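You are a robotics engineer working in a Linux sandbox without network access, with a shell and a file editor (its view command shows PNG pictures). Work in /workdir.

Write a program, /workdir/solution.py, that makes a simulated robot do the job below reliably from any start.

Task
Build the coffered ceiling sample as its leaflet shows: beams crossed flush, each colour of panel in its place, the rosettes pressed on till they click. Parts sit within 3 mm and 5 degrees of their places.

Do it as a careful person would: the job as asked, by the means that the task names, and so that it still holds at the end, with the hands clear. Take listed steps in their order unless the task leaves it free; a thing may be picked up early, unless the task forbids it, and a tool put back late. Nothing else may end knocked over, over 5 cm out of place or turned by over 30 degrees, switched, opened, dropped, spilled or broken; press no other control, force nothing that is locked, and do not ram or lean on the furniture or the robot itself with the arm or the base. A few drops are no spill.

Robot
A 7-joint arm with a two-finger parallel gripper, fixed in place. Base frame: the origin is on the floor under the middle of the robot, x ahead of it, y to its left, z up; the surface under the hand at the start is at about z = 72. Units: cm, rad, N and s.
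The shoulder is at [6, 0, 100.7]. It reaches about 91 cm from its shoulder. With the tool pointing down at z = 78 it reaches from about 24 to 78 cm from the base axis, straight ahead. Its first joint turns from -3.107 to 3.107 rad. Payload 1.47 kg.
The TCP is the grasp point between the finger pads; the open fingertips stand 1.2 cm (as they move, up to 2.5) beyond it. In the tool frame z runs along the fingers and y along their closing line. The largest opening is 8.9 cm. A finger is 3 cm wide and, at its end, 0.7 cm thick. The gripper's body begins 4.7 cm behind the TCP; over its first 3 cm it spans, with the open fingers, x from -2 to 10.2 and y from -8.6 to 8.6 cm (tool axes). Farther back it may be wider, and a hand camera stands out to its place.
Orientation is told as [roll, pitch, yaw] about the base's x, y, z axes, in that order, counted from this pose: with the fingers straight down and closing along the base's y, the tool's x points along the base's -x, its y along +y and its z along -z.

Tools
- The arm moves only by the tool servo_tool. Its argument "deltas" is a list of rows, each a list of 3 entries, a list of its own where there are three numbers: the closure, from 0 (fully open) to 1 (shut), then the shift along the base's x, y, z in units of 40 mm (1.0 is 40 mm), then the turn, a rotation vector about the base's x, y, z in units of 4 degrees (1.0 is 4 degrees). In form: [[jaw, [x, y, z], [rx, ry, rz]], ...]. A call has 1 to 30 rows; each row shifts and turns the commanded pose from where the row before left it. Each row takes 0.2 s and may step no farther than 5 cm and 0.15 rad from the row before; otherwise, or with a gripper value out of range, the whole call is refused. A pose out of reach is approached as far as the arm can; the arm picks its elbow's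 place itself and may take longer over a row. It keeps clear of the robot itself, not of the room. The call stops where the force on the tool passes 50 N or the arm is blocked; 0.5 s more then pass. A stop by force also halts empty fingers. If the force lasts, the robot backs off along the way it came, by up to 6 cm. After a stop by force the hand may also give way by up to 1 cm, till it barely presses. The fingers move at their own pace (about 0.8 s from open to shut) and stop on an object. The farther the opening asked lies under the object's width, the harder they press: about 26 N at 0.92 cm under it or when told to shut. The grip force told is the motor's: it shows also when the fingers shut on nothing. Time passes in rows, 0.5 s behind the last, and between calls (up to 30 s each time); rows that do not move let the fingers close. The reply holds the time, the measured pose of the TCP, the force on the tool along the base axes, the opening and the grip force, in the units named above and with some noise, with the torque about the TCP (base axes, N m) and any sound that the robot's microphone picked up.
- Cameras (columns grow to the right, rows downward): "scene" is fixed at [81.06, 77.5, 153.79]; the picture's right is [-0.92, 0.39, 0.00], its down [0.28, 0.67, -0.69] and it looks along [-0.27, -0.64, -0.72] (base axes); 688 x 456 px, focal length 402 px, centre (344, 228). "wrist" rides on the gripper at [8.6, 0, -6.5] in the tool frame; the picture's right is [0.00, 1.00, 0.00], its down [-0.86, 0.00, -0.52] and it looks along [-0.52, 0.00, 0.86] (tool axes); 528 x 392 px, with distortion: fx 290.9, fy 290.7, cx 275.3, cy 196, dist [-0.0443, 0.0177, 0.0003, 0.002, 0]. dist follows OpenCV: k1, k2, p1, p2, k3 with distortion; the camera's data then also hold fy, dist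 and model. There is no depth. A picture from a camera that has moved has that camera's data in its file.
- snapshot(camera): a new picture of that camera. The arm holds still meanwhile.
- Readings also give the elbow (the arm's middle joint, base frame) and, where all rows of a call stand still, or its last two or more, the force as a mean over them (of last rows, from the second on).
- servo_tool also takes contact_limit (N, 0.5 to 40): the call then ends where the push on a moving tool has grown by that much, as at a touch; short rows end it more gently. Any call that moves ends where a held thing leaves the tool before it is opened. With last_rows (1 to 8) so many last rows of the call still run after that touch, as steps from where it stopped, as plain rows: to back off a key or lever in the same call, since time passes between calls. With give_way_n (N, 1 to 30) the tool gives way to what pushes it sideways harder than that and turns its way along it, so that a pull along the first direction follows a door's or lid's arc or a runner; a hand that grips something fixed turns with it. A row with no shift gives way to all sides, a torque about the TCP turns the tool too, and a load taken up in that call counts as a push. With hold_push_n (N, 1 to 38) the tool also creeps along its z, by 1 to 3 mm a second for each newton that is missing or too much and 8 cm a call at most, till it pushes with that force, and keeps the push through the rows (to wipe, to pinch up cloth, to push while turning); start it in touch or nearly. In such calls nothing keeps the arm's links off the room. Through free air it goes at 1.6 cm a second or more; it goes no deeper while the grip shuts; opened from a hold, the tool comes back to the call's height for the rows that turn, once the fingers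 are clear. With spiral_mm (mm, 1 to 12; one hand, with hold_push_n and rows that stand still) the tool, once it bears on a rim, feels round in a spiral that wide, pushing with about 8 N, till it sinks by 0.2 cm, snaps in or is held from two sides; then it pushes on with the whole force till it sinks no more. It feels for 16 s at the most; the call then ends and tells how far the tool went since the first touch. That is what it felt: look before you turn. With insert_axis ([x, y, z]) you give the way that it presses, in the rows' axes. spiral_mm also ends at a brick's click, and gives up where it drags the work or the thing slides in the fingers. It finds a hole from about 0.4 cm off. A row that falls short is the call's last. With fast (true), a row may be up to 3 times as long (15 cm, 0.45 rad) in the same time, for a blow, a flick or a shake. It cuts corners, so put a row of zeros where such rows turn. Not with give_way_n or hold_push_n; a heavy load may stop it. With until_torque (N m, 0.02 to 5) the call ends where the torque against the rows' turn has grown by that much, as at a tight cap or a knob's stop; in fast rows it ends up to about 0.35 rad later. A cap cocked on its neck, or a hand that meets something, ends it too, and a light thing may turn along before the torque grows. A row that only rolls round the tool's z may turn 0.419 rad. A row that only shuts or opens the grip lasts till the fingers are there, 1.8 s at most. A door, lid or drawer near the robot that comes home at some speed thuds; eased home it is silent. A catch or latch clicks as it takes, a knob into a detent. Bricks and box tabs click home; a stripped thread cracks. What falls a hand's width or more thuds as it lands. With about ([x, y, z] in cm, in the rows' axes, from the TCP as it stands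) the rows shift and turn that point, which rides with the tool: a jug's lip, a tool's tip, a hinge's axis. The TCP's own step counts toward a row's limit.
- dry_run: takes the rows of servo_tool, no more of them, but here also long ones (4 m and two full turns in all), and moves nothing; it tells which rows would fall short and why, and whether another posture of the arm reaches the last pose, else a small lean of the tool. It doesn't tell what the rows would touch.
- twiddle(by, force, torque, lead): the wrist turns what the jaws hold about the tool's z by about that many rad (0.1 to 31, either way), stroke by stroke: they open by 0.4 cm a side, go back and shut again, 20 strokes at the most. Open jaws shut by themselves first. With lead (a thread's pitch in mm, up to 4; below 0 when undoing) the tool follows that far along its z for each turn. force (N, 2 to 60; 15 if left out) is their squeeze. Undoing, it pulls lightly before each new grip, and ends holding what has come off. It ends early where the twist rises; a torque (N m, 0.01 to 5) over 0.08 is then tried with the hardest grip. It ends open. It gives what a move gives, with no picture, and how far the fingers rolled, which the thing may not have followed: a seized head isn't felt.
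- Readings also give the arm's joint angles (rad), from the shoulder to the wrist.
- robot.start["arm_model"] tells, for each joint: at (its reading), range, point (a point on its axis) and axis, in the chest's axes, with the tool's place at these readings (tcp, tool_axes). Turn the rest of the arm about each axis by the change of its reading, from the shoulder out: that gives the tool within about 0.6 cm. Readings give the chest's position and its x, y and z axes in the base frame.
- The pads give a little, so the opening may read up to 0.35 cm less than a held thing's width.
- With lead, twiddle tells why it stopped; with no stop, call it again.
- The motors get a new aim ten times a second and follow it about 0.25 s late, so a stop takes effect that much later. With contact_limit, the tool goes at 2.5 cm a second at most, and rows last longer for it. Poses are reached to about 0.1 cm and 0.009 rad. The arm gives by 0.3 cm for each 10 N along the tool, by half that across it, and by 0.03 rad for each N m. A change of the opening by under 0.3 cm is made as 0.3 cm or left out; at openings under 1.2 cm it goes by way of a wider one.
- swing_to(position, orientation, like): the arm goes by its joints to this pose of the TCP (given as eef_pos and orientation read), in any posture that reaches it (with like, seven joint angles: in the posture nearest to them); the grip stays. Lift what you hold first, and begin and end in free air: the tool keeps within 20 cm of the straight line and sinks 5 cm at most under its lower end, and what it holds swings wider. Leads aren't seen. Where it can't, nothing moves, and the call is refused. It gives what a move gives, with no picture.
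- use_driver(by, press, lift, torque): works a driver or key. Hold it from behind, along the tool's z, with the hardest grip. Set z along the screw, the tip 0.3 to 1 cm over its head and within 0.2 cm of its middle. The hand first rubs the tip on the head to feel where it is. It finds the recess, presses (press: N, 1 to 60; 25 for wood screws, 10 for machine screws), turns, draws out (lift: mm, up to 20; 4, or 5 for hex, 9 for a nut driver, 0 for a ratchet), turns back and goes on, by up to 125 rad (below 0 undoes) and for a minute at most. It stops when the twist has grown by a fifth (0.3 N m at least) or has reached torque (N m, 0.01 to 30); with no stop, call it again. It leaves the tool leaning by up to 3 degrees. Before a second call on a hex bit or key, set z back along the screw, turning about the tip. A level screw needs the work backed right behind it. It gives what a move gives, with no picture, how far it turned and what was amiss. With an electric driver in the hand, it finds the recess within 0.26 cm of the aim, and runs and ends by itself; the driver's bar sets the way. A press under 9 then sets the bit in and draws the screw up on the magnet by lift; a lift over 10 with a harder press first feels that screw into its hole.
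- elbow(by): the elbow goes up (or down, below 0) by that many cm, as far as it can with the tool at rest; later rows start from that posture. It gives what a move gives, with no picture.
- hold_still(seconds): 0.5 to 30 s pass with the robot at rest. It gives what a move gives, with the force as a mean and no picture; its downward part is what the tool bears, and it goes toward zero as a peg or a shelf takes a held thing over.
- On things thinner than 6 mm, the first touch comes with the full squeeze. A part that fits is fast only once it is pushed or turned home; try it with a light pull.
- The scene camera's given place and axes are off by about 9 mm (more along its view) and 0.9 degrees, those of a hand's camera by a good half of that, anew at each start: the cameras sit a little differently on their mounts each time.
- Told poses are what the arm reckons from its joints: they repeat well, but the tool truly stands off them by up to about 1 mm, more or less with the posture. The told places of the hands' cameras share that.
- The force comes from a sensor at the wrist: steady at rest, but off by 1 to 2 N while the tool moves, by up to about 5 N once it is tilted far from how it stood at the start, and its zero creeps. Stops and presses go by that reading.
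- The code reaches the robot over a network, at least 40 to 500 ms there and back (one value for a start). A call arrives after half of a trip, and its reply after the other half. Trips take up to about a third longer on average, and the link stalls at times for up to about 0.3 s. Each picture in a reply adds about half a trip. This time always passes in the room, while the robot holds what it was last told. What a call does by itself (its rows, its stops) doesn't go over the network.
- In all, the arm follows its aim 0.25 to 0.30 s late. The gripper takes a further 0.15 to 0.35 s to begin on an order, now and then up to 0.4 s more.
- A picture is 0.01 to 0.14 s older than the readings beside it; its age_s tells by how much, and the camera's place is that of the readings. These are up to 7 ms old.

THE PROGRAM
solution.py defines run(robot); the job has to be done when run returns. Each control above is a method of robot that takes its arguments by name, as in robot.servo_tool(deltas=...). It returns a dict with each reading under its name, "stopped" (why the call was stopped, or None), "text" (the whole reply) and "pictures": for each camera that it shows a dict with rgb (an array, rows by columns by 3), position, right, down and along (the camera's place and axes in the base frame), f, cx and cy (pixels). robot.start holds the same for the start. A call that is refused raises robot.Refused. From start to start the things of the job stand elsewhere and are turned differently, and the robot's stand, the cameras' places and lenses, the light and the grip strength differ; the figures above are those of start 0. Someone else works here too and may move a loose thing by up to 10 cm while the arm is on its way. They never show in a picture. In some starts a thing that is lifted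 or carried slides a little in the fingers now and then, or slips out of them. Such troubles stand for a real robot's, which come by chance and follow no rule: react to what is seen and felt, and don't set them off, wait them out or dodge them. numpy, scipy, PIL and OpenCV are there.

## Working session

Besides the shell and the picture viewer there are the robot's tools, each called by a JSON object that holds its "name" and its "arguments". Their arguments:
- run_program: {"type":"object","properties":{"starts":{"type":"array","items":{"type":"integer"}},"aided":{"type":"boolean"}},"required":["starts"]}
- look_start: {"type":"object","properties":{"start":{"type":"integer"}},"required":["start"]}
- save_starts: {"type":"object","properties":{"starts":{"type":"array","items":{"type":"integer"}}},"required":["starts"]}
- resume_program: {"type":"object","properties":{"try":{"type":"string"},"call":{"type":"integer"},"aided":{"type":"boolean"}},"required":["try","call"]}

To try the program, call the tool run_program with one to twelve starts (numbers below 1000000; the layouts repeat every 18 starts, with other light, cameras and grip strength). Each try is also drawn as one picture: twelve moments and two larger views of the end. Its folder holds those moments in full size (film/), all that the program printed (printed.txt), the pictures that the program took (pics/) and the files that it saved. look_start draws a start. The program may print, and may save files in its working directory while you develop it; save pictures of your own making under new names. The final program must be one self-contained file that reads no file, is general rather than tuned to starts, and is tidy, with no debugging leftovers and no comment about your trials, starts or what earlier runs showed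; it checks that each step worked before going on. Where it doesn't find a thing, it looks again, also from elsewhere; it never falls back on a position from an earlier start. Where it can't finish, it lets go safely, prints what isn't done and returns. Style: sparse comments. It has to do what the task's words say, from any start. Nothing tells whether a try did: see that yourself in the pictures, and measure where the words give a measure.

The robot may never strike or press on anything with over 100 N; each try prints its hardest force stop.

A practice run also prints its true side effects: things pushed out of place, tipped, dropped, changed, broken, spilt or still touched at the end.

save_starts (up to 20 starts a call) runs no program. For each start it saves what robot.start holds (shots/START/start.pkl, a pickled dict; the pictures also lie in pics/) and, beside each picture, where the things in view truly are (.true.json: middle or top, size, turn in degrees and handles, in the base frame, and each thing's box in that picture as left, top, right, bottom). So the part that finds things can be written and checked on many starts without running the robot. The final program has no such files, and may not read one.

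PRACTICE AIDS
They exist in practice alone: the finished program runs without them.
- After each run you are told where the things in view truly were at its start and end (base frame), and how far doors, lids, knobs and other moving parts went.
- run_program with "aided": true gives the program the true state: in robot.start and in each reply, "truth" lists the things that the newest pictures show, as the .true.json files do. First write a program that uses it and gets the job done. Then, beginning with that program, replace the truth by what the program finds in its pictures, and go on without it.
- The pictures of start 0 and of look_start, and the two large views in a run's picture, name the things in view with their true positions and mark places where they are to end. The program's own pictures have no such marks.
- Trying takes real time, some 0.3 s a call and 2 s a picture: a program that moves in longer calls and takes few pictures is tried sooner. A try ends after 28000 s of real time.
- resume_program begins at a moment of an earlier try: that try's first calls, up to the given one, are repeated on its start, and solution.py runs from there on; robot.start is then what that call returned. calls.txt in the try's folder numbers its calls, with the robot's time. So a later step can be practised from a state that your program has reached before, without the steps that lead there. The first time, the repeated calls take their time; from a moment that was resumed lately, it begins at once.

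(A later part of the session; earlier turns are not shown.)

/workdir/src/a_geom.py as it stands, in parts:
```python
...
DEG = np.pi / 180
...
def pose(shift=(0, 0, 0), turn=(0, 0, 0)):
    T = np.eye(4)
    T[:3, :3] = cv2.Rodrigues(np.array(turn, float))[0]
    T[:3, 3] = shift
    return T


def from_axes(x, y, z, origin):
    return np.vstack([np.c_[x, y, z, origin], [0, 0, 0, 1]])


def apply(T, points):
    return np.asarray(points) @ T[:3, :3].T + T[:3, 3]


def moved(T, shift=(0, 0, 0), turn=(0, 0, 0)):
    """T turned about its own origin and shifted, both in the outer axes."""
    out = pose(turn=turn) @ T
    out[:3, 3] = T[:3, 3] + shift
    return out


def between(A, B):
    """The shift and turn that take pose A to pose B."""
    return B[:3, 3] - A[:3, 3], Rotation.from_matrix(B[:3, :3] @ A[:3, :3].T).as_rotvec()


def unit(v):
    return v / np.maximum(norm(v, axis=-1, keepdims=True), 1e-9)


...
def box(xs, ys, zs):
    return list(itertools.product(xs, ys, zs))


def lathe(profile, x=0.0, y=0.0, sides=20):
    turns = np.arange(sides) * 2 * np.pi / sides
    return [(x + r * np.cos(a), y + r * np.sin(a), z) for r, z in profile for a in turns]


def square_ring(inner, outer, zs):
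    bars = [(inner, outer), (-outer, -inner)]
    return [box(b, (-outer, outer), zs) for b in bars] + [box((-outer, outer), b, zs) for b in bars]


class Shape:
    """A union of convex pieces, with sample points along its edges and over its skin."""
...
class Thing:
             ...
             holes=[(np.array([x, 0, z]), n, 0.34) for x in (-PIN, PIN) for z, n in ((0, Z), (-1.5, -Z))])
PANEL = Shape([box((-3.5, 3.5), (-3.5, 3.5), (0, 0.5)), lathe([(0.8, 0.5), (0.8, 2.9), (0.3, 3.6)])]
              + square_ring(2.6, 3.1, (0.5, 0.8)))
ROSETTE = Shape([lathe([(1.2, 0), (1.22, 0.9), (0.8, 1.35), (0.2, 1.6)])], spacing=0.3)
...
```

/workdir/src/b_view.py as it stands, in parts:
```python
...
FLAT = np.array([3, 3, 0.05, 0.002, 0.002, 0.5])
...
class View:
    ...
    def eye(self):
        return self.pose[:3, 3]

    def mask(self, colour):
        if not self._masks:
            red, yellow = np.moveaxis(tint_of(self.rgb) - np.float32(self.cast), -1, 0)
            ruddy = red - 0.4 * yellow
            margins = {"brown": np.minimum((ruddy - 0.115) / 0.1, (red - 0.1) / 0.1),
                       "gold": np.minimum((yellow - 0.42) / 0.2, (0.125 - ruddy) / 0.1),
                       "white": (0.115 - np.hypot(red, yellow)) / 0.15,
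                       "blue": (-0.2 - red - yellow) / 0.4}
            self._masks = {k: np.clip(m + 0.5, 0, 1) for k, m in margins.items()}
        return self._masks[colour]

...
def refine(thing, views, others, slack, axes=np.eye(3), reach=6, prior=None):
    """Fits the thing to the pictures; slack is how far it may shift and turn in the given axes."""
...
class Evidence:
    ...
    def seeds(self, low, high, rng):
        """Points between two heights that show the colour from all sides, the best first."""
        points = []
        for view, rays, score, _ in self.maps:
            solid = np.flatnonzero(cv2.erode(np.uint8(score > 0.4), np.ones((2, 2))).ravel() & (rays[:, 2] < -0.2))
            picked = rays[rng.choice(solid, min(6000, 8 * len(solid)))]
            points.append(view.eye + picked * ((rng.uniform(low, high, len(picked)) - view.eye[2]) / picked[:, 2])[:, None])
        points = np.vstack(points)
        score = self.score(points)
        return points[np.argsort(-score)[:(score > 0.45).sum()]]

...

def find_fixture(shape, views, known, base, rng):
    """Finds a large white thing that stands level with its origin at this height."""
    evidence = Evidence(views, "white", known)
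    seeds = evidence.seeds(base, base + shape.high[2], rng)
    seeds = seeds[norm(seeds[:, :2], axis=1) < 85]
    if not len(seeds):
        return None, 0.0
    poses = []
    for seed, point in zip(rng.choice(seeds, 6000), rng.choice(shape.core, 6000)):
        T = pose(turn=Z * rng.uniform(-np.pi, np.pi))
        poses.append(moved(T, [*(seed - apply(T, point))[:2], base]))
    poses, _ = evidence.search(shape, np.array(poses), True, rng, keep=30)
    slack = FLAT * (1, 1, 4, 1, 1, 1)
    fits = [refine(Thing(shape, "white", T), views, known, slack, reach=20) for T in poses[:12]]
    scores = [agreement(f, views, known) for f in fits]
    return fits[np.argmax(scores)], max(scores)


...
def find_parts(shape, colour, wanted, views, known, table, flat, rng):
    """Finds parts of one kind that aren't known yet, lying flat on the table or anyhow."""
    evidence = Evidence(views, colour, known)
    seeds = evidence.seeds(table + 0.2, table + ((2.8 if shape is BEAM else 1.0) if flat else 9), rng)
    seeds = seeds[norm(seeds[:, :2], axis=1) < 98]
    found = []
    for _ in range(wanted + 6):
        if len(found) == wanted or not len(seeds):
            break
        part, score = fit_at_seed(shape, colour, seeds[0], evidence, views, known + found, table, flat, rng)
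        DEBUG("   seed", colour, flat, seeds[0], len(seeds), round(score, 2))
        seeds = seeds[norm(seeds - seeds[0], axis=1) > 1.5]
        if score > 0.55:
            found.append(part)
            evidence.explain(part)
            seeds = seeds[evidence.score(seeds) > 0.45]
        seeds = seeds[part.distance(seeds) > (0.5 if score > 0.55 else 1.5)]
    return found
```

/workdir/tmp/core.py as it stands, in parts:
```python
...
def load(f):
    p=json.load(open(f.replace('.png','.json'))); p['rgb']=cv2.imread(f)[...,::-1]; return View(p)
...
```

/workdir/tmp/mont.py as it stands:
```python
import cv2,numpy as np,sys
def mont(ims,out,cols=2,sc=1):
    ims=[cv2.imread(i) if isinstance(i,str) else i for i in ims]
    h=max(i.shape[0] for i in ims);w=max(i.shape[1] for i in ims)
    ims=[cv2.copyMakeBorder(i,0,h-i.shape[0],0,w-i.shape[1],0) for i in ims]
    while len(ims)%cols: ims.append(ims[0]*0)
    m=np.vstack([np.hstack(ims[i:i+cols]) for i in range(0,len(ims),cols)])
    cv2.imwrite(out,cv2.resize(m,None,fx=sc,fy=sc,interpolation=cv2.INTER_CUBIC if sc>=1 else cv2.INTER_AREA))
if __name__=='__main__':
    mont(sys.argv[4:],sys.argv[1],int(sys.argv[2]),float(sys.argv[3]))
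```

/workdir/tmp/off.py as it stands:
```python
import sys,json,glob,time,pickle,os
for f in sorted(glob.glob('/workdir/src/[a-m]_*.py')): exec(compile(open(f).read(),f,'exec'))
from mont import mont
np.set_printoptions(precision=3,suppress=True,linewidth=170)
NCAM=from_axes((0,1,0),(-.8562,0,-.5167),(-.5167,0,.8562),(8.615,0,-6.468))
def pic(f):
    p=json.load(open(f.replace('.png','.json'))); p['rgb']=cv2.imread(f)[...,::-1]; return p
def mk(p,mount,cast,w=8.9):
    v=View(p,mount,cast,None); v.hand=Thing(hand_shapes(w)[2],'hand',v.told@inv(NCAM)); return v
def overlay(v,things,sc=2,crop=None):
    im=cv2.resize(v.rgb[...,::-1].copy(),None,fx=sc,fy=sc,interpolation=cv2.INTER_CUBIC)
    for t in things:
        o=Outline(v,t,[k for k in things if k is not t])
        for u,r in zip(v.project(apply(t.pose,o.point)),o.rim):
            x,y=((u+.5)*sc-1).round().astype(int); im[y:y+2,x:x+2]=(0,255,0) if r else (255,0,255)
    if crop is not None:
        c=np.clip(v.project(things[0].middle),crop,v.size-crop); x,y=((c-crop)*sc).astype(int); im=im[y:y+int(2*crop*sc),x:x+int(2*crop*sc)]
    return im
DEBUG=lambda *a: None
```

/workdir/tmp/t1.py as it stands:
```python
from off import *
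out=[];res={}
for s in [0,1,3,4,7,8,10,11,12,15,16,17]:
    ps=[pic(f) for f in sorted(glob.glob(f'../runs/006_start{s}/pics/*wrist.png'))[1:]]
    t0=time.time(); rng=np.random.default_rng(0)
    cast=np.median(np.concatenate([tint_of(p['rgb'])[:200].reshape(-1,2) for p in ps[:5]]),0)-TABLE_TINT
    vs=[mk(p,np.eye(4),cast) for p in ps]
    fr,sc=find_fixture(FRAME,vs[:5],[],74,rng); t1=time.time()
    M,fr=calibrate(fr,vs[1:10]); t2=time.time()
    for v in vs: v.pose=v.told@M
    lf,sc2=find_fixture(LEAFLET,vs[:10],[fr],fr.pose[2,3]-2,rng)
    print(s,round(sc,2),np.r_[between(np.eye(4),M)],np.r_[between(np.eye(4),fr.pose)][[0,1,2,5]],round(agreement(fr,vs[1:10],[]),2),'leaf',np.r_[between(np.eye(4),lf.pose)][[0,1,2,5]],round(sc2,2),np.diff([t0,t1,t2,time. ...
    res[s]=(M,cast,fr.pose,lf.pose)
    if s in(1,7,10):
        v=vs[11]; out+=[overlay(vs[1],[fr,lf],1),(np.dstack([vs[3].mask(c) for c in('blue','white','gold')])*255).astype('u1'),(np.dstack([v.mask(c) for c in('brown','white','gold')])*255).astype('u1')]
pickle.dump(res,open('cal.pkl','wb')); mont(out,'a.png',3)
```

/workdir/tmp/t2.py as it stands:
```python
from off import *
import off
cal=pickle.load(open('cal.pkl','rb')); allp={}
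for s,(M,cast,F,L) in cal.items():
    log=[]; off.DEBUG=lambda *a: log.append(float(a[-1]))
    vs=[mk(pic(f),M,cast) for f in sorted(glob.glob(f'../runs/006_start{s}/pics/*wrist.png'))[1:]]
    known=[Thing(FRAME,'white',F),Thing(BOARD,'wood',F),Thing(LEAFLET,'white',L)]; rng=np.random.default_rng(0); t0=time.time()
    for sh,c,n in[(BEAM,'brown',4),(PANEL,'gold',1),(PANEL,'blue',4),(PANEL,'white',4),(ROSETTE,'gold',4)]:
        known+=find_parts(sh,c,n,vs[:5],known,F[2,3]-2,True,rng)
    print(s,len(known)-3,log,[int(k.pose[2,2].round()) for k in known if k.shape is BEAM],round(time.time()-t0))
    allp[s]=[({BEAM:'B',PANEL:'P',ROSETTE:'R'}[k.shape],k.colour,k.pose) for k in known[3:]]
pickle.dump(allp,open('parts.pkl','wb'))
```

```bash
cd /workdir && python3 - <<'E'
import re
s=open('src/a_geom.py').read()
s=s.replace("""PANEL = Shape([box((-3.5, 3.5), (-3.5, 3.5), (0, 0.5)), lathe([(0.8, 0.5), (0.8, 2.9), (0.3, 3.6)])]
              + square_ring(2.6, 3.1, (0.5, 0.8)))""","""PANEL = Shape([box((-3.5, 3.5), (-3.5, 3.5), (0, 0.6)), lathe([(0.8, 0.6), (0.8, 2.9), (0.3, 3.6)])]
              + square_ring(2.6, 3.1, (0.6, 0.9)))""")
open('src/a_geom.py','w').write(s)
s=open('src/b_view.py').read()
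s=s.replace('''def find_fixture(shape, views, known, base, rng):
    """Finds a large white thing that stands level with its origin at this height."""''','''def find_fixture(shape, views, known, base, rng):
    """Finds a large white thing that stands level, faces away from the robot and has its origin at this height."""''')
s=s.replace("T = pose(turn=Z * rng.uniform(-np.pi, np.pi))","T = pose(turn=Z * rng.uniform(-50, 50) * DEG)")
open('src/b_view.py','w').write(s)
E
cat > src/c_arm.py <<'E'


# ---------------------------------------------------------------- the arm

LINK_BALLS = [(1, (6, 7.5, 2), 5.5), (1, (6, 6, 10), 5), (1, (6, 1, 17), 5), (2, (7, 0, 23), 4.8),
              (2, (11.25, 3.5, 29.3), 5.2), (3, (11.25, -5.5, 29.3), 5), (3, (6, -6, 36), 4.5),
              (3, (3.5, 0, 42), 4.8), (4, (3.5, 0, 50), 4.3), (4, (3.5, -4, 57), 4.3),
              (4, (3.5, -7, 63.5), 4.5), (5, (3.5, 0, 63.5), 5), (5, (-4.1, 0, 64), 4.5)]


class Arm:
    """The arm's kinematics; its links are balls, given for all joints at zero."""

    def __init__(self, start):
        model = start["arm_model"]
        chest = from_axes(*start["chest axes"], start["chest position"])
        self.at, self.range = np.array(model["at"]), np.array(model["range"])
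        self.points = apply(chest, model["point"])
        self.axes = unit(np.array(model["axis"]) @ chest[:3, :3].T)
        self.tool = chest @ from_axes(*model["tool_axes"], model["tcp"])
        self.shoulder = self.points[1]
        upright = self.links(np.zeros(7))
        self.balls = [(k, apply(inv(upright[k]) @ chest, centre)) for k, centre, _ in LINK_BALLS]
        self.radii = np.array([radius for _, _, radius in LINK_BALLS])

    def links(self, joints):
        out, T = [], np.eye(4)
        for turn, point, axis in zip(joints - self.at, self.points, self.axes):
            step = pose(turn=turn * axis)
            step[:3, 3] = point - step[:3, :3] @ point
            T = T @ step
            out.append(T)
        return np.array(out)

    def tool_at(self, joints):
        return self.links(joints)[-1] @ self.tool

    def centres(self, joints):
        links = self.links(joints)
        return np.array([apply(links[k], centre) for k, centre in self.balls])

    def bearing(self, point):
        x, y = point[:2] - self.shoulder[:2]
        return np.arctan2(y, x)

    def solve(self, target, joints, free=np.ones(7)):
        """The joint angles for this tool pose that lie nearest to the given ones, or None."""
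        if norm(apply(target, -24.7 * Z) - self.shoulder) > 72.5:
            return None
        for _ in range(25):
            links = self.links(joints)
            tool = links[-1] @ self.tool
            shift, turn = between(tool, target)
            miss = np.r_[shift / 30, turn]
            if norm(miss) < 1e-3:
                inside = (joints > self.range[:, 0] + 0.1) & (joints < self.range[:, 1] - 0.1)
                return joints if inside.all() and joints[3] > 0.62 else None
            axes = np.einsum("kij,kj->ki", links[:, :3, :3], self.axes)
            points = np.einsum("kij,kj->ki", links[:, :3, :3], self.points) + links[:, :3, 3]
            rates = np.c_[np.cross(axes, tool[:3, 3] - points) / 30, axes].T * free
            step = rates.T @ np.linalg.solve(rates @ rates.T + 3e-4 * np.eye(6), miss)
            joints = joints + step * min(1, 0.6 / np.abs(step).max())
        return None

    def posture(self, target, swivel=0.0):
        """Joint angles with the elbow up, or swung sideways by this angle of the third joint."""
        joints = np.array([self.bearing(apply(target, -24.7 * Z)), 0.5, 0, 1.6, 0, 1.0, 0])
        joints[6] = np.clip(-between(self.tool_at(joints), target)[1][2], -2.8, 2.8)
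        joints[2] = swivel
        return self.solve(target, joints, np.array([1, 1, 0.1, 1, 1, 1, 1]))
E
cd tmp && python3 t1.py && python3 t2.py
```

```text
0 0.82 [-0.049 -0.262  0.286 -0.004 -0.006 -0.003] [57.948  5.036 74.023 -0.   ] 0.86 leaf [40.534 41.218 72.15   0.   ] 0.74 [1.8 0.4 2.3]
1 0.72 [ 0.331 -0.073 -0.327  0.004  0.004 -0.003] [58.048  5.054 74.033  0.   ] 0.89 leaf [40.556 39.354 72.464  0.004] 0.78 [1.4 0.3 2.1]
3 0.82 [-0.166 -0.425 -0.616 -0.     0.004  0.002] [58.081  5.054 73.941  0.002] 0.85 leaf [40.559 41.178 72.107  0.004] 0.78 [1.3 0.4 2.2]
4 0.64 [-0.312  0.391 -0.299 -0.    -0.006  0.006] [58.079  5.027 74.03   0.001] 0.85 leaf [40.733 41.195 72.374  0.001] 0.77 [1.4 0.3 2.3]
7 0.68 [ 0.077  0.294 -0.906  0.001 -0.005 -0.007] [58.038  5.032 73.989  0.   ] 0.85 leaf [40.661 41.232 72.211  0.   ] 0.81 [1.6 0.3 1.9]
8 0.73 [-0.35  -0.066 -0.444 -0.006  0.003 -0.003] [57.965  5.    74.081 -0.001] 0.8 leaf [40.489 41.236 71.981  0.   ] 0.68 [1.6 0.3 2.1]
10 0.81 [ 0.301  0.178 -0.068  0.003 -0.001 -0.003] [58.001  5.006 74.08  -0.   ] 0.87 leaf [41.093 29.838 72.178 -0.006] 0.69 [1.5 0.4 2.4]
11 0.64 [-0.058  0.3   -0.133  0.009 -0.008  0.004] [57.988  5.096 73.918  0.001] 0.81 leaf [40.566 41.273 72.179  0.   ] 0.78 [1.5 0.4 2.3]
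12 0.61 [-0.498  0.835  0.147  0.003 -0.011 -0.   ] [57.948  5.01  74.035  0.002] 0.83 leaf [40.379 40.668 72.482 -0.004] 0.84 [1.6 0.4 2.3]
15 0.71 [ 0.111 -0.104  0.909  0.005  0.006  0.   ] [58.008  4.951 74.015 -0.001] 0.84 leaf [40.731 37.706 72.279 -0.021] 0.79 [1.4 0.4 2.4]
16 0.7 [ 0.372  0.048  0.699  0.005  0.004 -0.002] [58.071  5.097 73.994  0.001] 0.83 leaf [41.1   39.629 72.207  0.005] 0.78 [1.5 0.4 2.4]
17 0.79 [ 0.105  0.064 -0.291  0.005 -0.003  0.003] [58.094  5.082 73.943  0.   ] 0.84 leaf [40.69  41.264 72.148  0.   ] 0.77 [1.5 0.4 2.2]
0 17 [0.88, 0.79, 0.86, 0.82, 0.72, 0.77, 0.72, 0.73, 0.74, 0.7, 0.69, 0.67, 0.0, 0.74, 0.65, 0.63, 0.61, 0.56] [1, -1, 1, -1] 7
1 17 [0.89, 0.88, 0.87, 0.9, 0.72, 0.76, 0.76, 0.65, 0.74, 0.7, 0.71, 0.73, 0.68, 0.67, 0.64, 0.68, 0.64] [1, 1, -1, -1] 7
3 15 [0.86, 0.8, 0.84, 0.87, 0.7, 0.75, 0.69, 0.73, 0.7, 0.67, 0.65, 0.61, 0.63, 0.53, 0.55, 0.59, 0.55, 0.0] [1, -1, -1, 1] 7
4 15 [0.83, 0.82, 0.87, 0.86, 0.68, 0.74, 0.68, 0.72, 0.71, 0.71, 0.7, 0.68, 0.0, 0.7, 0.53, 0.57, 0.6, 0.53, 0.0] [-1, -1, 1, 1] 7
7 16 [0.78, 0.82, 0.79, 0.81, 0.66, 0.71, 0.68, 0.74, 0.71, 0.57, 0.59, 0.59, 0.46, 0.12, 0.0, 0.15, 0.26, 0.11, 0.12, 0.61, 0.57, 0.64, 0.58] [-1, 1, -1, 1] 7
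8 14 [0.78, 0.69, 0.77, 0.78, 0.68, 0.72, 0.68, 0.72, 0.69, 0.67, 0.69, 0.68, 0.64, 0.53, 0.53, 0.53, 0.6, 0.0] [1, -1, 1, -1] 6
10 17 [0.71, 0.84, 0.81, 0.78, 0.69, 0.75, 0.7, 0.69, 0.74, 0.69, 0.74, 0.71, 0.67, 0.67, 0.64, 0.69, 0.62] [-1, 1, 1, -1] 6
11 16 [0.79, 0.86, 0.88, 0.87, 0.66, 0.76, 0.68, 0.73, 0.77, 0.71, 0.75, 0.72, 0.74, 0.56, 0.54, 0.56, 0.56, 0.0] [-1, -1, 1, 1] 7
12 17 [0.86, 0.86, 0.87, 0.88, 0.71, 0.75, 0.75, 0.73, 0.75, 0.7, 0.74, 0.73, 0.77, 0.6, 0.57, 0.58, 0.58] [1, -1, 1, -1] 7
15 16 [0.76, 0.81, 0.82, 0.87, 0.69, 0.73, 0.75, 0.72, 0.69, 0.65, 0.69, 0.59, 0.56, 0.54, 0.59, 0.65, 0.59] [-1, -1, 1, 1] 6
16 17 [0.86, 0.89, 0.83, 0.9, 0.74, 0.76, 0.74, 0.69, 0.73, 0.69, 0.7, 0.64, 0.72, 0.73, 0.68, 0.57, 0.61] [1, 1, -1, -1] 6
17 15 [0.79, 0.83, 0.78, 0.83, 0.68, 0.72, 0.7, 0.72, 0.71, 0.73, 0.71, 0.64, 0.75, 0.64, 0.58, 0.5, 0.53, 0.0] [-1, 1, -1, 1] 6
```

```bash
cd /workdir && python3 - <<'E'
s=open('src/b_view.py').read()
s=s.replace('''            ruddy = red - 0.4 * yellow
''','''            ruddy = red - 0.4 * yellow
            glare = (cv2.GaussianBlur(np.float32(self.rgb), (0, 0), 0.9).min(-1) - 235) / 30
''')
s=s.replace('''"white": (0.115 - np.hypot(red, yellow)) / 0.15,''','''"white": np.maximum((0.115 - np.hypot(red, yellow)) / 0.15, glare),''')
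s=s.replace("score > 0.55","score > 0.45")
open('src/b_view.py','w').write(s)
E
cd tmp && python3 t2.py | cut -c1-150 && cat > t4.py <<'E'
from off import *
cal=pickle.load(open('cal.pkl','rb')); allp=pickle.load(open('parts.pkl','rb')); out=[]
for s in(7,15):
    M,cast,F,L=cal[s]
    vs=[mk(pic(f),M,cast) for f in sorted(glob.glob(f'../runs/006_start{s}/pics/*wrist.png'))[1:]]
    th=[Thing({'B':BEAM,'P':PANEL,'R':ROSETTE}[k],c,T) for k,c,T in allp[s]]
    v=vs[10]; th=[refine(t,[v],[k for k in th if k is not t],FLAT) if t.shape is PANEL else t for t in th]
    out+=[overlay(vs[3],[],1),(np.dstack([vs[3].mask(c) for c in('blue','white','gold')])*255).astype('u1'),overlay(v,th,1)]
mont(out,'a.png',3)
E
python3 t4.py
```

```text
0 17 [0.88, 0.79, 0.86, 0.82, 0.72, 0.77, 0.72, 0.73, 0.74, 0.7, 0.69, 0.67, 0.0, 0.74, 0.65, 0.63, 0.61, 0.56] [1, -1, 1, -1] 6
1 17 [0.89, 0.88, 0.87, 0.9, 0.72, 0.76, 0.76, 0.65, 0.74, 0.7, 0.71, 0.73, 0.68, 0.67, 0.64, 0.68, 0.64] [1, 1, -1, -1] 6
3 17 [0.86, 0.8, 0.84, 0.87, 0.7, 0.75, 0.69, 0.73, 0.7, 0.7, 0.66, 0.65, 0.65, 0.53, 0.55, 0.59, 0.55] [1, -1, -1, 1] 6
4 17 [0.83, 0.82, 0.87, 0.86, 0.68, 0.74, 0.68, 0.72, 0.71, 0.71, 0.7, 0.68, 0.0, 0.7, 0.53, 0.57, 0.6, 0.53] [-1, -1, 1, 1] 6
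7 17 [0.78, 0.82, 0.79, 0.81, 0.66, 0.71, 0.68, 0.74, 0.71, 0.57, 0.59, 0.59, 0.46, 0.68, 0.58, 0.59, 0.61] [-1, 1, -1, 1] 6
8 17 [0.78, 0.69, 0.77, 0.78, 0.68, 0.72, 0.68, 0.72, 0.69, 0.67, 0.69, 0.68, 0.65, 0.53, 0.53, 0.53, 0.6] [1, -1, 1, -1] 7
10 17 [0.71, 0.84, 0.81, 0.78, 0.69, 0.75, 0.7, 0.69, 0.74, 0.69, 0.74, 0.67, 0.0, 0.7, 0.68, 0.64, 0.63, 0.69] [-1, 1, 1, -1] 7
11 17 [0.79, 0.86, 0.88, 0.87, 0.66, 0.76, 0.68, 0.73, 0.77, 0.72, 0.75, 0.72, 0.74, 0.56, 0.54, 0.56, 0.56] [-1, -1, 1, 1] 6
12 17 [0.86, 0.86, 0.87, 0.88, 0.71, 0.75, 0.75, 0.73, 0.75, 0.7, 0.74, 0.73, 0.77, 0.6, 0.57, 0.58, 0.58] [1, -1, 1, -1] 6
15 17 [0.76, 0.81, 0.82, 0.87, 0.69, 0.73, 0.75, 0.72, 0.69, 0.67, 0.69, 0.63, 0.62, 0.54, 0.59, 0.65, 0.59] [-1, -1, 1, 1] 6
16 17 [0.86, 0.89, 0.83, 0.9, 0.74, 0.76, 0.74, 0.69, 0.73, 0.69, 0.7, 0.64, 0.72, 0.73, 0.68, 0.57, 0.61] [1, 1, -1, -1] 7
17 17 [0.79, 0.83, 0.78, 0.83, 0.68, 0.72, 0.7, 0.72, 0.71, 0.73, 0.71, 0.64, 0.75, 0.64, 0.58, 0.5, 0.53] [-1, 1, -1, 1] 7
```

View /workdir/tmp/a.png

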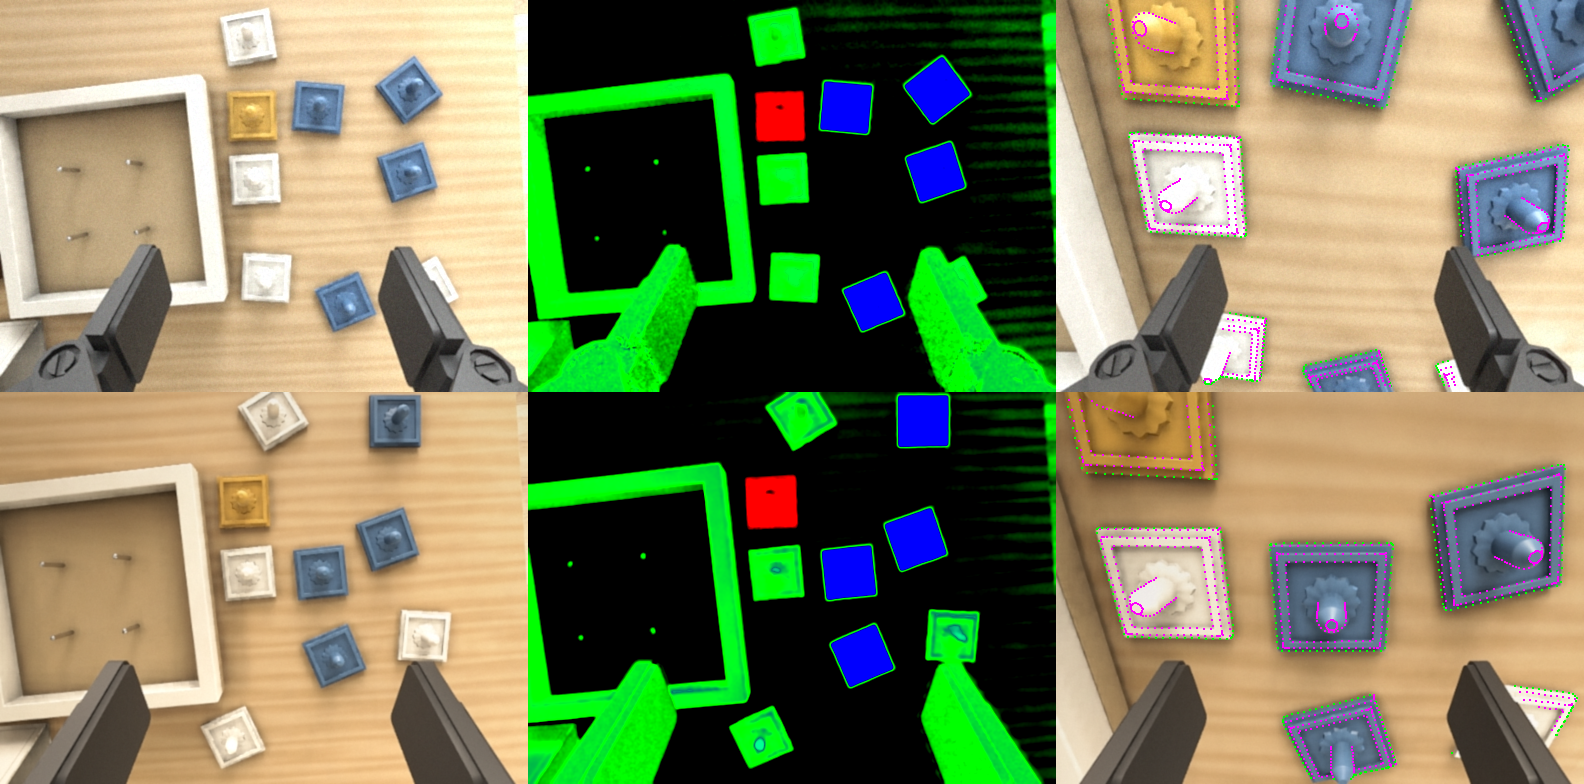

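```bash
cd /workdir/tmp && cat > t5.py <<'E'
from off import *
cal=pickle.load(open('cal.pkl','rb')); allp=pickle.load(open('parts.pkl','rb'))
arm=Arm(pickle.load(open('../shots/2/start.pkl','rb')))
DOWN=from_axes(X,-Y,-Z,(0,0,0))
sh=pickle.load(open('../runs/005_start2/shots.pkl','rb'))
def T_of(r):
    T=pose(r['eef_pos']); T[:3,:3]=Rotation.from_euler('xyz',r['orientation']).as_matrix()@np.diag([-1,1,-1]); return T
for a,b in list(zip(sh,sh[1:]))[4::3]:
    a,b=a['reading'],b['reading']; q=np.array(a['joint angles']); A,B=T_of(a),T_of(b); d,w=between(A,B); t0=time.time()
    for t in np.linspace(0,1,10):
        if q is not None: q=arm.solve(moved(A,d*t,w*t),q)
    if q is not None: print(np.array(b['joint angles'])-a['joint angles'],q-b['joint angles'],round(time.time()-t0,3))
for s,(M,cast,F,L) in cal.items():
    leaf=Thing(LEAFLET,'w',L); tree=cKDTree(apply(L,LEAFLET.skin))
    for k,c,T in allp[s]:
        r=norm(T[:2,3]-(6,0)); az=arm.bearing(T[:3,3])
        if k=='R' or r>76:
            for tilt in range(0,70,5):
                G=pose(T[:3,3]+.5*Z,az*Z)@pose(turn=-tilt*DEG*Y)@DOWN@pose(-2.5*Z)
                q=arm.posture(G)
                if q is not None: break
            res=[]
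            for sw in(0,-.3,.3,.6,.9):
                q=arm.posture(G,sw); res.append(None if q is None else round(float((tree.query(arm.centres(q))[0]-arm.radii).min()),1))
            if tilt or res[0]<3: print(s,k,T[:2,3].round(),round(r),round(az/DEG),'tilt',tilt,res)
E
python3 t5.py
```

```text
[-0.317  0.073  0.323 -0.242 -0.132  0.34  -1.107] [ 0.038  0.001 -0.048 -0.     0.033  0.001 -0.02 ] 0.008
[ 0.025 -0.131 -0.029 -0.033 -0.075  0.156  0.049] [ 0.002  0.    -0.003 -0.001  0.001 -0.    -0.002] 0.004
[-0.124 -0.108 -0.36   0.256  0.25  -0.11   1.012] [ 0.007  0.    -0.009  0.001  0.006 -0.    -0.004] 0.007
[ 0.171  0.213  0.408 -0.318 -0.192  0.082 -0.871] [ 0.004 -0.002 -0.007 -0.     0.005 -0.001 -0.004] 0.006
[-0.001  0.093  0.003  0.016  0.004 -0.115 -0.001] [ 0.001  0.    -0.001  0.    -0.001 -0.     0.002] 0.004
[ 0.021 -0.151 -0.023 -0.019 -0.033  0.17   0.012] [ 0.003 -0.001 -0.004  0.001 -0.002  0.     0.002] 0.004
[ 0.014 -0.065 -0.014 -0.007 -0.026  0.077  0.021] [ 0.002 -0.    -0.003  0.001  0.002 -0.002 -0.   ] 0.005
[ 0.005 -0.098 -0.008 -0.049 -0.028  0.147  0.02 ] [ 0.002  0.001 -0.004 -0.001  0.002  0.001 -0.002] 0.005
[ 0.003  0.082 -0.007  0.004 -0.007 -0.089  0.009] [-0.    -0.001 -0.     0.003  0.001 -0.001  0.   ] 0.005
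0 P [ 73. -35.] 76 -28 tilt 10 [14.8, 14.9, 14.8, 14.9, 15.0]
0 R [69. 51.] 81 39 tilt 25 [0.6, -0.6, 1.4, 2.0, 2.7]
0 R [64. 47.] 75 39 tilt 10 [4.4, 3.2, 5.0, 5.6, 6.1]
0 R [59. 48.] 71 42 tilt 0 [2.9, 2.0, 3.5, 3.8, 4.0]
1 P [ 70. -40.] 76 -32 tilt 10 [13.5, 13.5, 13.5, 13.6, 13.8]
1 R [66. 50.] 78 40 tilt 15 [1.9, 0.9, 2.6, 2.9, 3.1]
1 R [56. 52.] 72 46 tilt 0 [0.5, -0.1, 0.9, 1.0, None]
1 R [78. 43.] 84 31 tilt 30 [-0.7, -2.0, 0.4, 1.2, 2.0]
3 R [68. 47.] 78 37 tilt 15 [0.7, -0.6, 1.6, 2.3, 2.9]
3 R [75. 48.] 84 35 tilt 30 [-1.1, -2.5, 0.1, 1.1, 2.0]
4 P [ 77. -39.] 80 -29 tilt 20 [14.8, 14.9, 14.9, 14.9, 15.0]
4 R [67. 49.] 78 39 tilt 15 [1.0, -0.2, 1.8, 2.3, 2.9]
4 R [59. 49.] 72 43 tilt 5 [4.7, 3.9, 5.0, 5.1, 5.2]
7 R [57. 53.] 73 46 tilt 5 [2.8, 2.3, 3.1, 3.1, 3.0]
7 R [62. 48.] 74 41 tilt 5 [1.0, -0.1, 1.7, 2.0, 2.3]
8 P [ 72. -39.] 77 -30 tilt 10 [14.8, 14.8, 14.8, None, None]
8 R [70. 50.] 81 38 tilt 25 [1.4, 0.1, 2.2, 3.0, 3.7]
8 R [63. 51.] 76 42 tilt 10 [0.4, -0.5, 1.1, 1.4, 1.6]
10 R [74. 39.] 79 30 tilt 20 [3.3, 1.8, 4.3, 3.8, 3.2]
10 R [62. 51.] 76 42 tilt 10 [1.6, 0.8, 2.1, 2.4, 1.7]
10 R [68. 47.] 78 37 tilt 15 [1.6, 0.5, 2.5, 2.8, 1.6]
11 R [65. 52.] 78 41 tilt 15 [0.0, -1.0, 0.7, 1.0, 1.3]
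11 R [60. 52.] 75 44 tilt 10 [4.0, 3.3, 4.4, 4.4, 4.5]
12 P [ 76. -38.] 80 -28 tilt 20 [14.2, 14.3, 14.3, 14.4, 14.5]
12 R [73. 44.] 81 33 tilt 20 [-0.7, -1.9, 0.4, None, None]
12 R [54. 53.] 71 48 tilt 0 [2.4, 2.0, 2.6, 2.6, 2.1]
12 R [60. 49.] 73 42 tilt 5 [3.1, 2.2, 3.7, 4.0, 4.2]
15 P [ 78. -37.] 81 -28 tilt 25 [12.5, 12.5, 12.4, 12.5, 12.6]
15 P [ 80. -21.] 77 -16 tilt 15 [12.1, 11.3, 12.7, 12.5, 12.4]
15 R [63. 46.] 74 39 tilt 5 [1.8, 0.7, 2.7, 3.1, 3.3]
15 R [68. 46.] 77 36 tilt 15 [2.6, 1.3, 3.5, 4.0, 4.3]
16 P [ 76. -39.] 80 -30 tilt 20 [14.1, 14.2, 14.1, 14.1, 14.2]
16 R [75. 37.] 79 28 tilt 15 [0.8, -0.5, 2.0, 3.0, None]
16 R [74. 47.] 83 35 tilt 30 [0.7, -0.7, 1.6, 2.3, 3.1]
17 P [ 76. -36.] 79 -27 tilt 20 [14.9, 15.1, 14.9, 15.1, 15.2]
17 P [ 81. -24.] 78 -18 tilt 15 [14.8, 14.0, 15.0, 14.9, 14.9]
17 R [75. 46.] 83 34 tilt 25 [-1.3, None, None, None, None]
17 R [62. 49.] 75 41 tilt 10 [3.5, 2.6, 4.0, 4.4, 4.7]
```

```bash
cd /workdir/tmp && cat > t5.py <<'E'
from off import *
cal=pickle.load(open('cal.pkl','rb')); allp=pickle.load(open('parts.pkl','rb'))
arm=Arm(pickle.load(open('../shots/2/start.pkl','rb')))
DOWN=from_axes(X,-Y,-Z,(0,0,0))
tree=cKDTree(apply(pose((40.6,41.2,72)),LEAFLET.skin))
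for q in([0.454, 1.19, 0.342, 0.421, -0.106, 1.855, 0.62],[0.717, 0.916, 0.049, 1.323, -0.119, 0.675, 0.314]): print(tree.query(arm.centres(np.array(q)))[0]-arm.radii)
for s,(M,cast,F,L) in cal.items():
    leaf=Thing(LEAFLET,'w',L); tree=cKDTree(apply(L,LEAFLET.skin))
    for k,c,T in allp[s]:
        r=norm(T[:2,3]-(6,0)); az=arm.bearing(T[:3,3])
        if k=='R' and r>77:
            res=[]
            for tilt in range(15,50,5):
              for sw in(0,.6):
                best=-9
                for yaw in range(-60,61,15):
                    G=pose(T[:3,3]+.9*Z,(az+yaw*DEG)*Z)@pose(turn=-tilt*DEG*Y)@DOWN@pose(-2.5*Z)
                    q=arm.posture(G,sw)
                    if q is not None: best=max(best,(tree.query(arm.centres(q))[0]-arm.radii).min())
                res.append(best)
            print(s,round(r),np.array(res).round(1))
E
python3 t5.py; grep -n "leant" -r ../runs/*/printed.txt | cut -c1-400 | head -3
```

```text
[19.107 13.259 10.897  9.375  5.437  9.683 16.105 18.606 24.305 30.763 36.336 33.3   37.387]
[21.406 16.81  14.059 13.15  10.949 12.325 14.172 12.872 13.372 17.349 20.376 15.242 20.777]
0 81 [-9.  -9.  -9.  -9.   0.9  2.2  3.   4.5  4.   5.8  4.5  6.9  4.1  5.2]
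1 78 [2.1 3.1 4.9 5.6 6.5 7.1 7.4 8.1 7.8 8.7 7.4 8.2 7.6 8.8]
1 84 [-9.  -9.  -9.  -9.  -9.  -9.  -0.5  1.4  1.2  4.1  2.1  5.2  2.3  7.1]
3 78 [ 0.9  2.5  4.2  5.9  6.   7.8  6.9  9.   7.5 10.   7.4  9.5  7.9 10.3]
3 84 [-9.  -9.  -9.  -9.  -9.  -9.  -0.8  1.3  1.1  4.   2.   5.   2.1  7. ]
4 78 [1.2 2.6 4.4 5.7 6.1 7.5 7.  8.7 7.5 9.6 7.3 9.1 7.7 9.8]
8 81 [-9.  -9.  -9.  -9.   1.6  3.2  3.6  5.4  4.5  6.6  5.1  7.9  4.8  6.3]
10 79 [-9.  -9.   3.6  4.   5.4  5.6  6.5  6.2  7.1  6.6  6.8  6.7  6.9  6.7]
10 78 [1.9 3.  4.8 5.1 6.5 6.2 7.4 6.6 7.8 7.  7.5 7.2 7.6 7.3]
11 78 [0.3 1.3 4.  4.8 5.8 6.6 6.8 7.8 7.3 8.5 6.8 7.9 7.2 8.6]
12 81 [-9.  -9.  -0.5 -9.   2.6  5.2  4.2  7.1  5.1  8.3  5.4  9.8  5.9  8.6]
15 77 [2.8 4.2 5.4 6.5 6.9 8.  7.7 8.9 8.2 9.5 7.9 9.1 8.2 9.7]
16 79 [ 1.   3.1  4.3  7.1  6.   9.1  7.1 10.4  7.8 11.5  8.1 11.2  8.7 12. ]
16 83 [-9.  -9.  -9.  -9.  -9.  -9.   0.9  2.6  2.4  4.4  3.   5.3  2.7  7. ]
17 83 [-9.  -9.  -9.  -9.  -1.1 -9.   1.6  4.5  3.   6.2  3.8  7.5  4.   9.4]
../runs/005_start2/printed.txt:34: [61.84, 53.57, 83.06] [-0.014, 0.299, 3.129] [-0.1, 0.1, 0.5] 3.2 0.1 ['out of reach, approached as far as the arm can: row 15 (row 15: the arm is stretched; short by 3.4 cm and 0.017 rad)', 'the upper arm leant on something, up to 37 N', 'hardest press of base, trunk or arm so far: 37 N']
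../runs/005_start2/printed.txt:35: [61.8, 53.55, 78.72] [-0.01, 0.295, 3.13] [-0.3, 0.2, 0.2] 3.2 0.0 ['the upper arm leant on something, up to 35 N', 'hardest press of base, trunk or arm so far: 37 N']
../runs/005_start2/printed.txt:36: [62.65, 45.18, 78.25] [0.004, 0.332, -3.122] [-0.2, 0.3, 0.7] 3.2 0.0 ['the upper arm leant on something, up to 15 N', 'hardest press of base, trunk or arm so far: 37 N']
```

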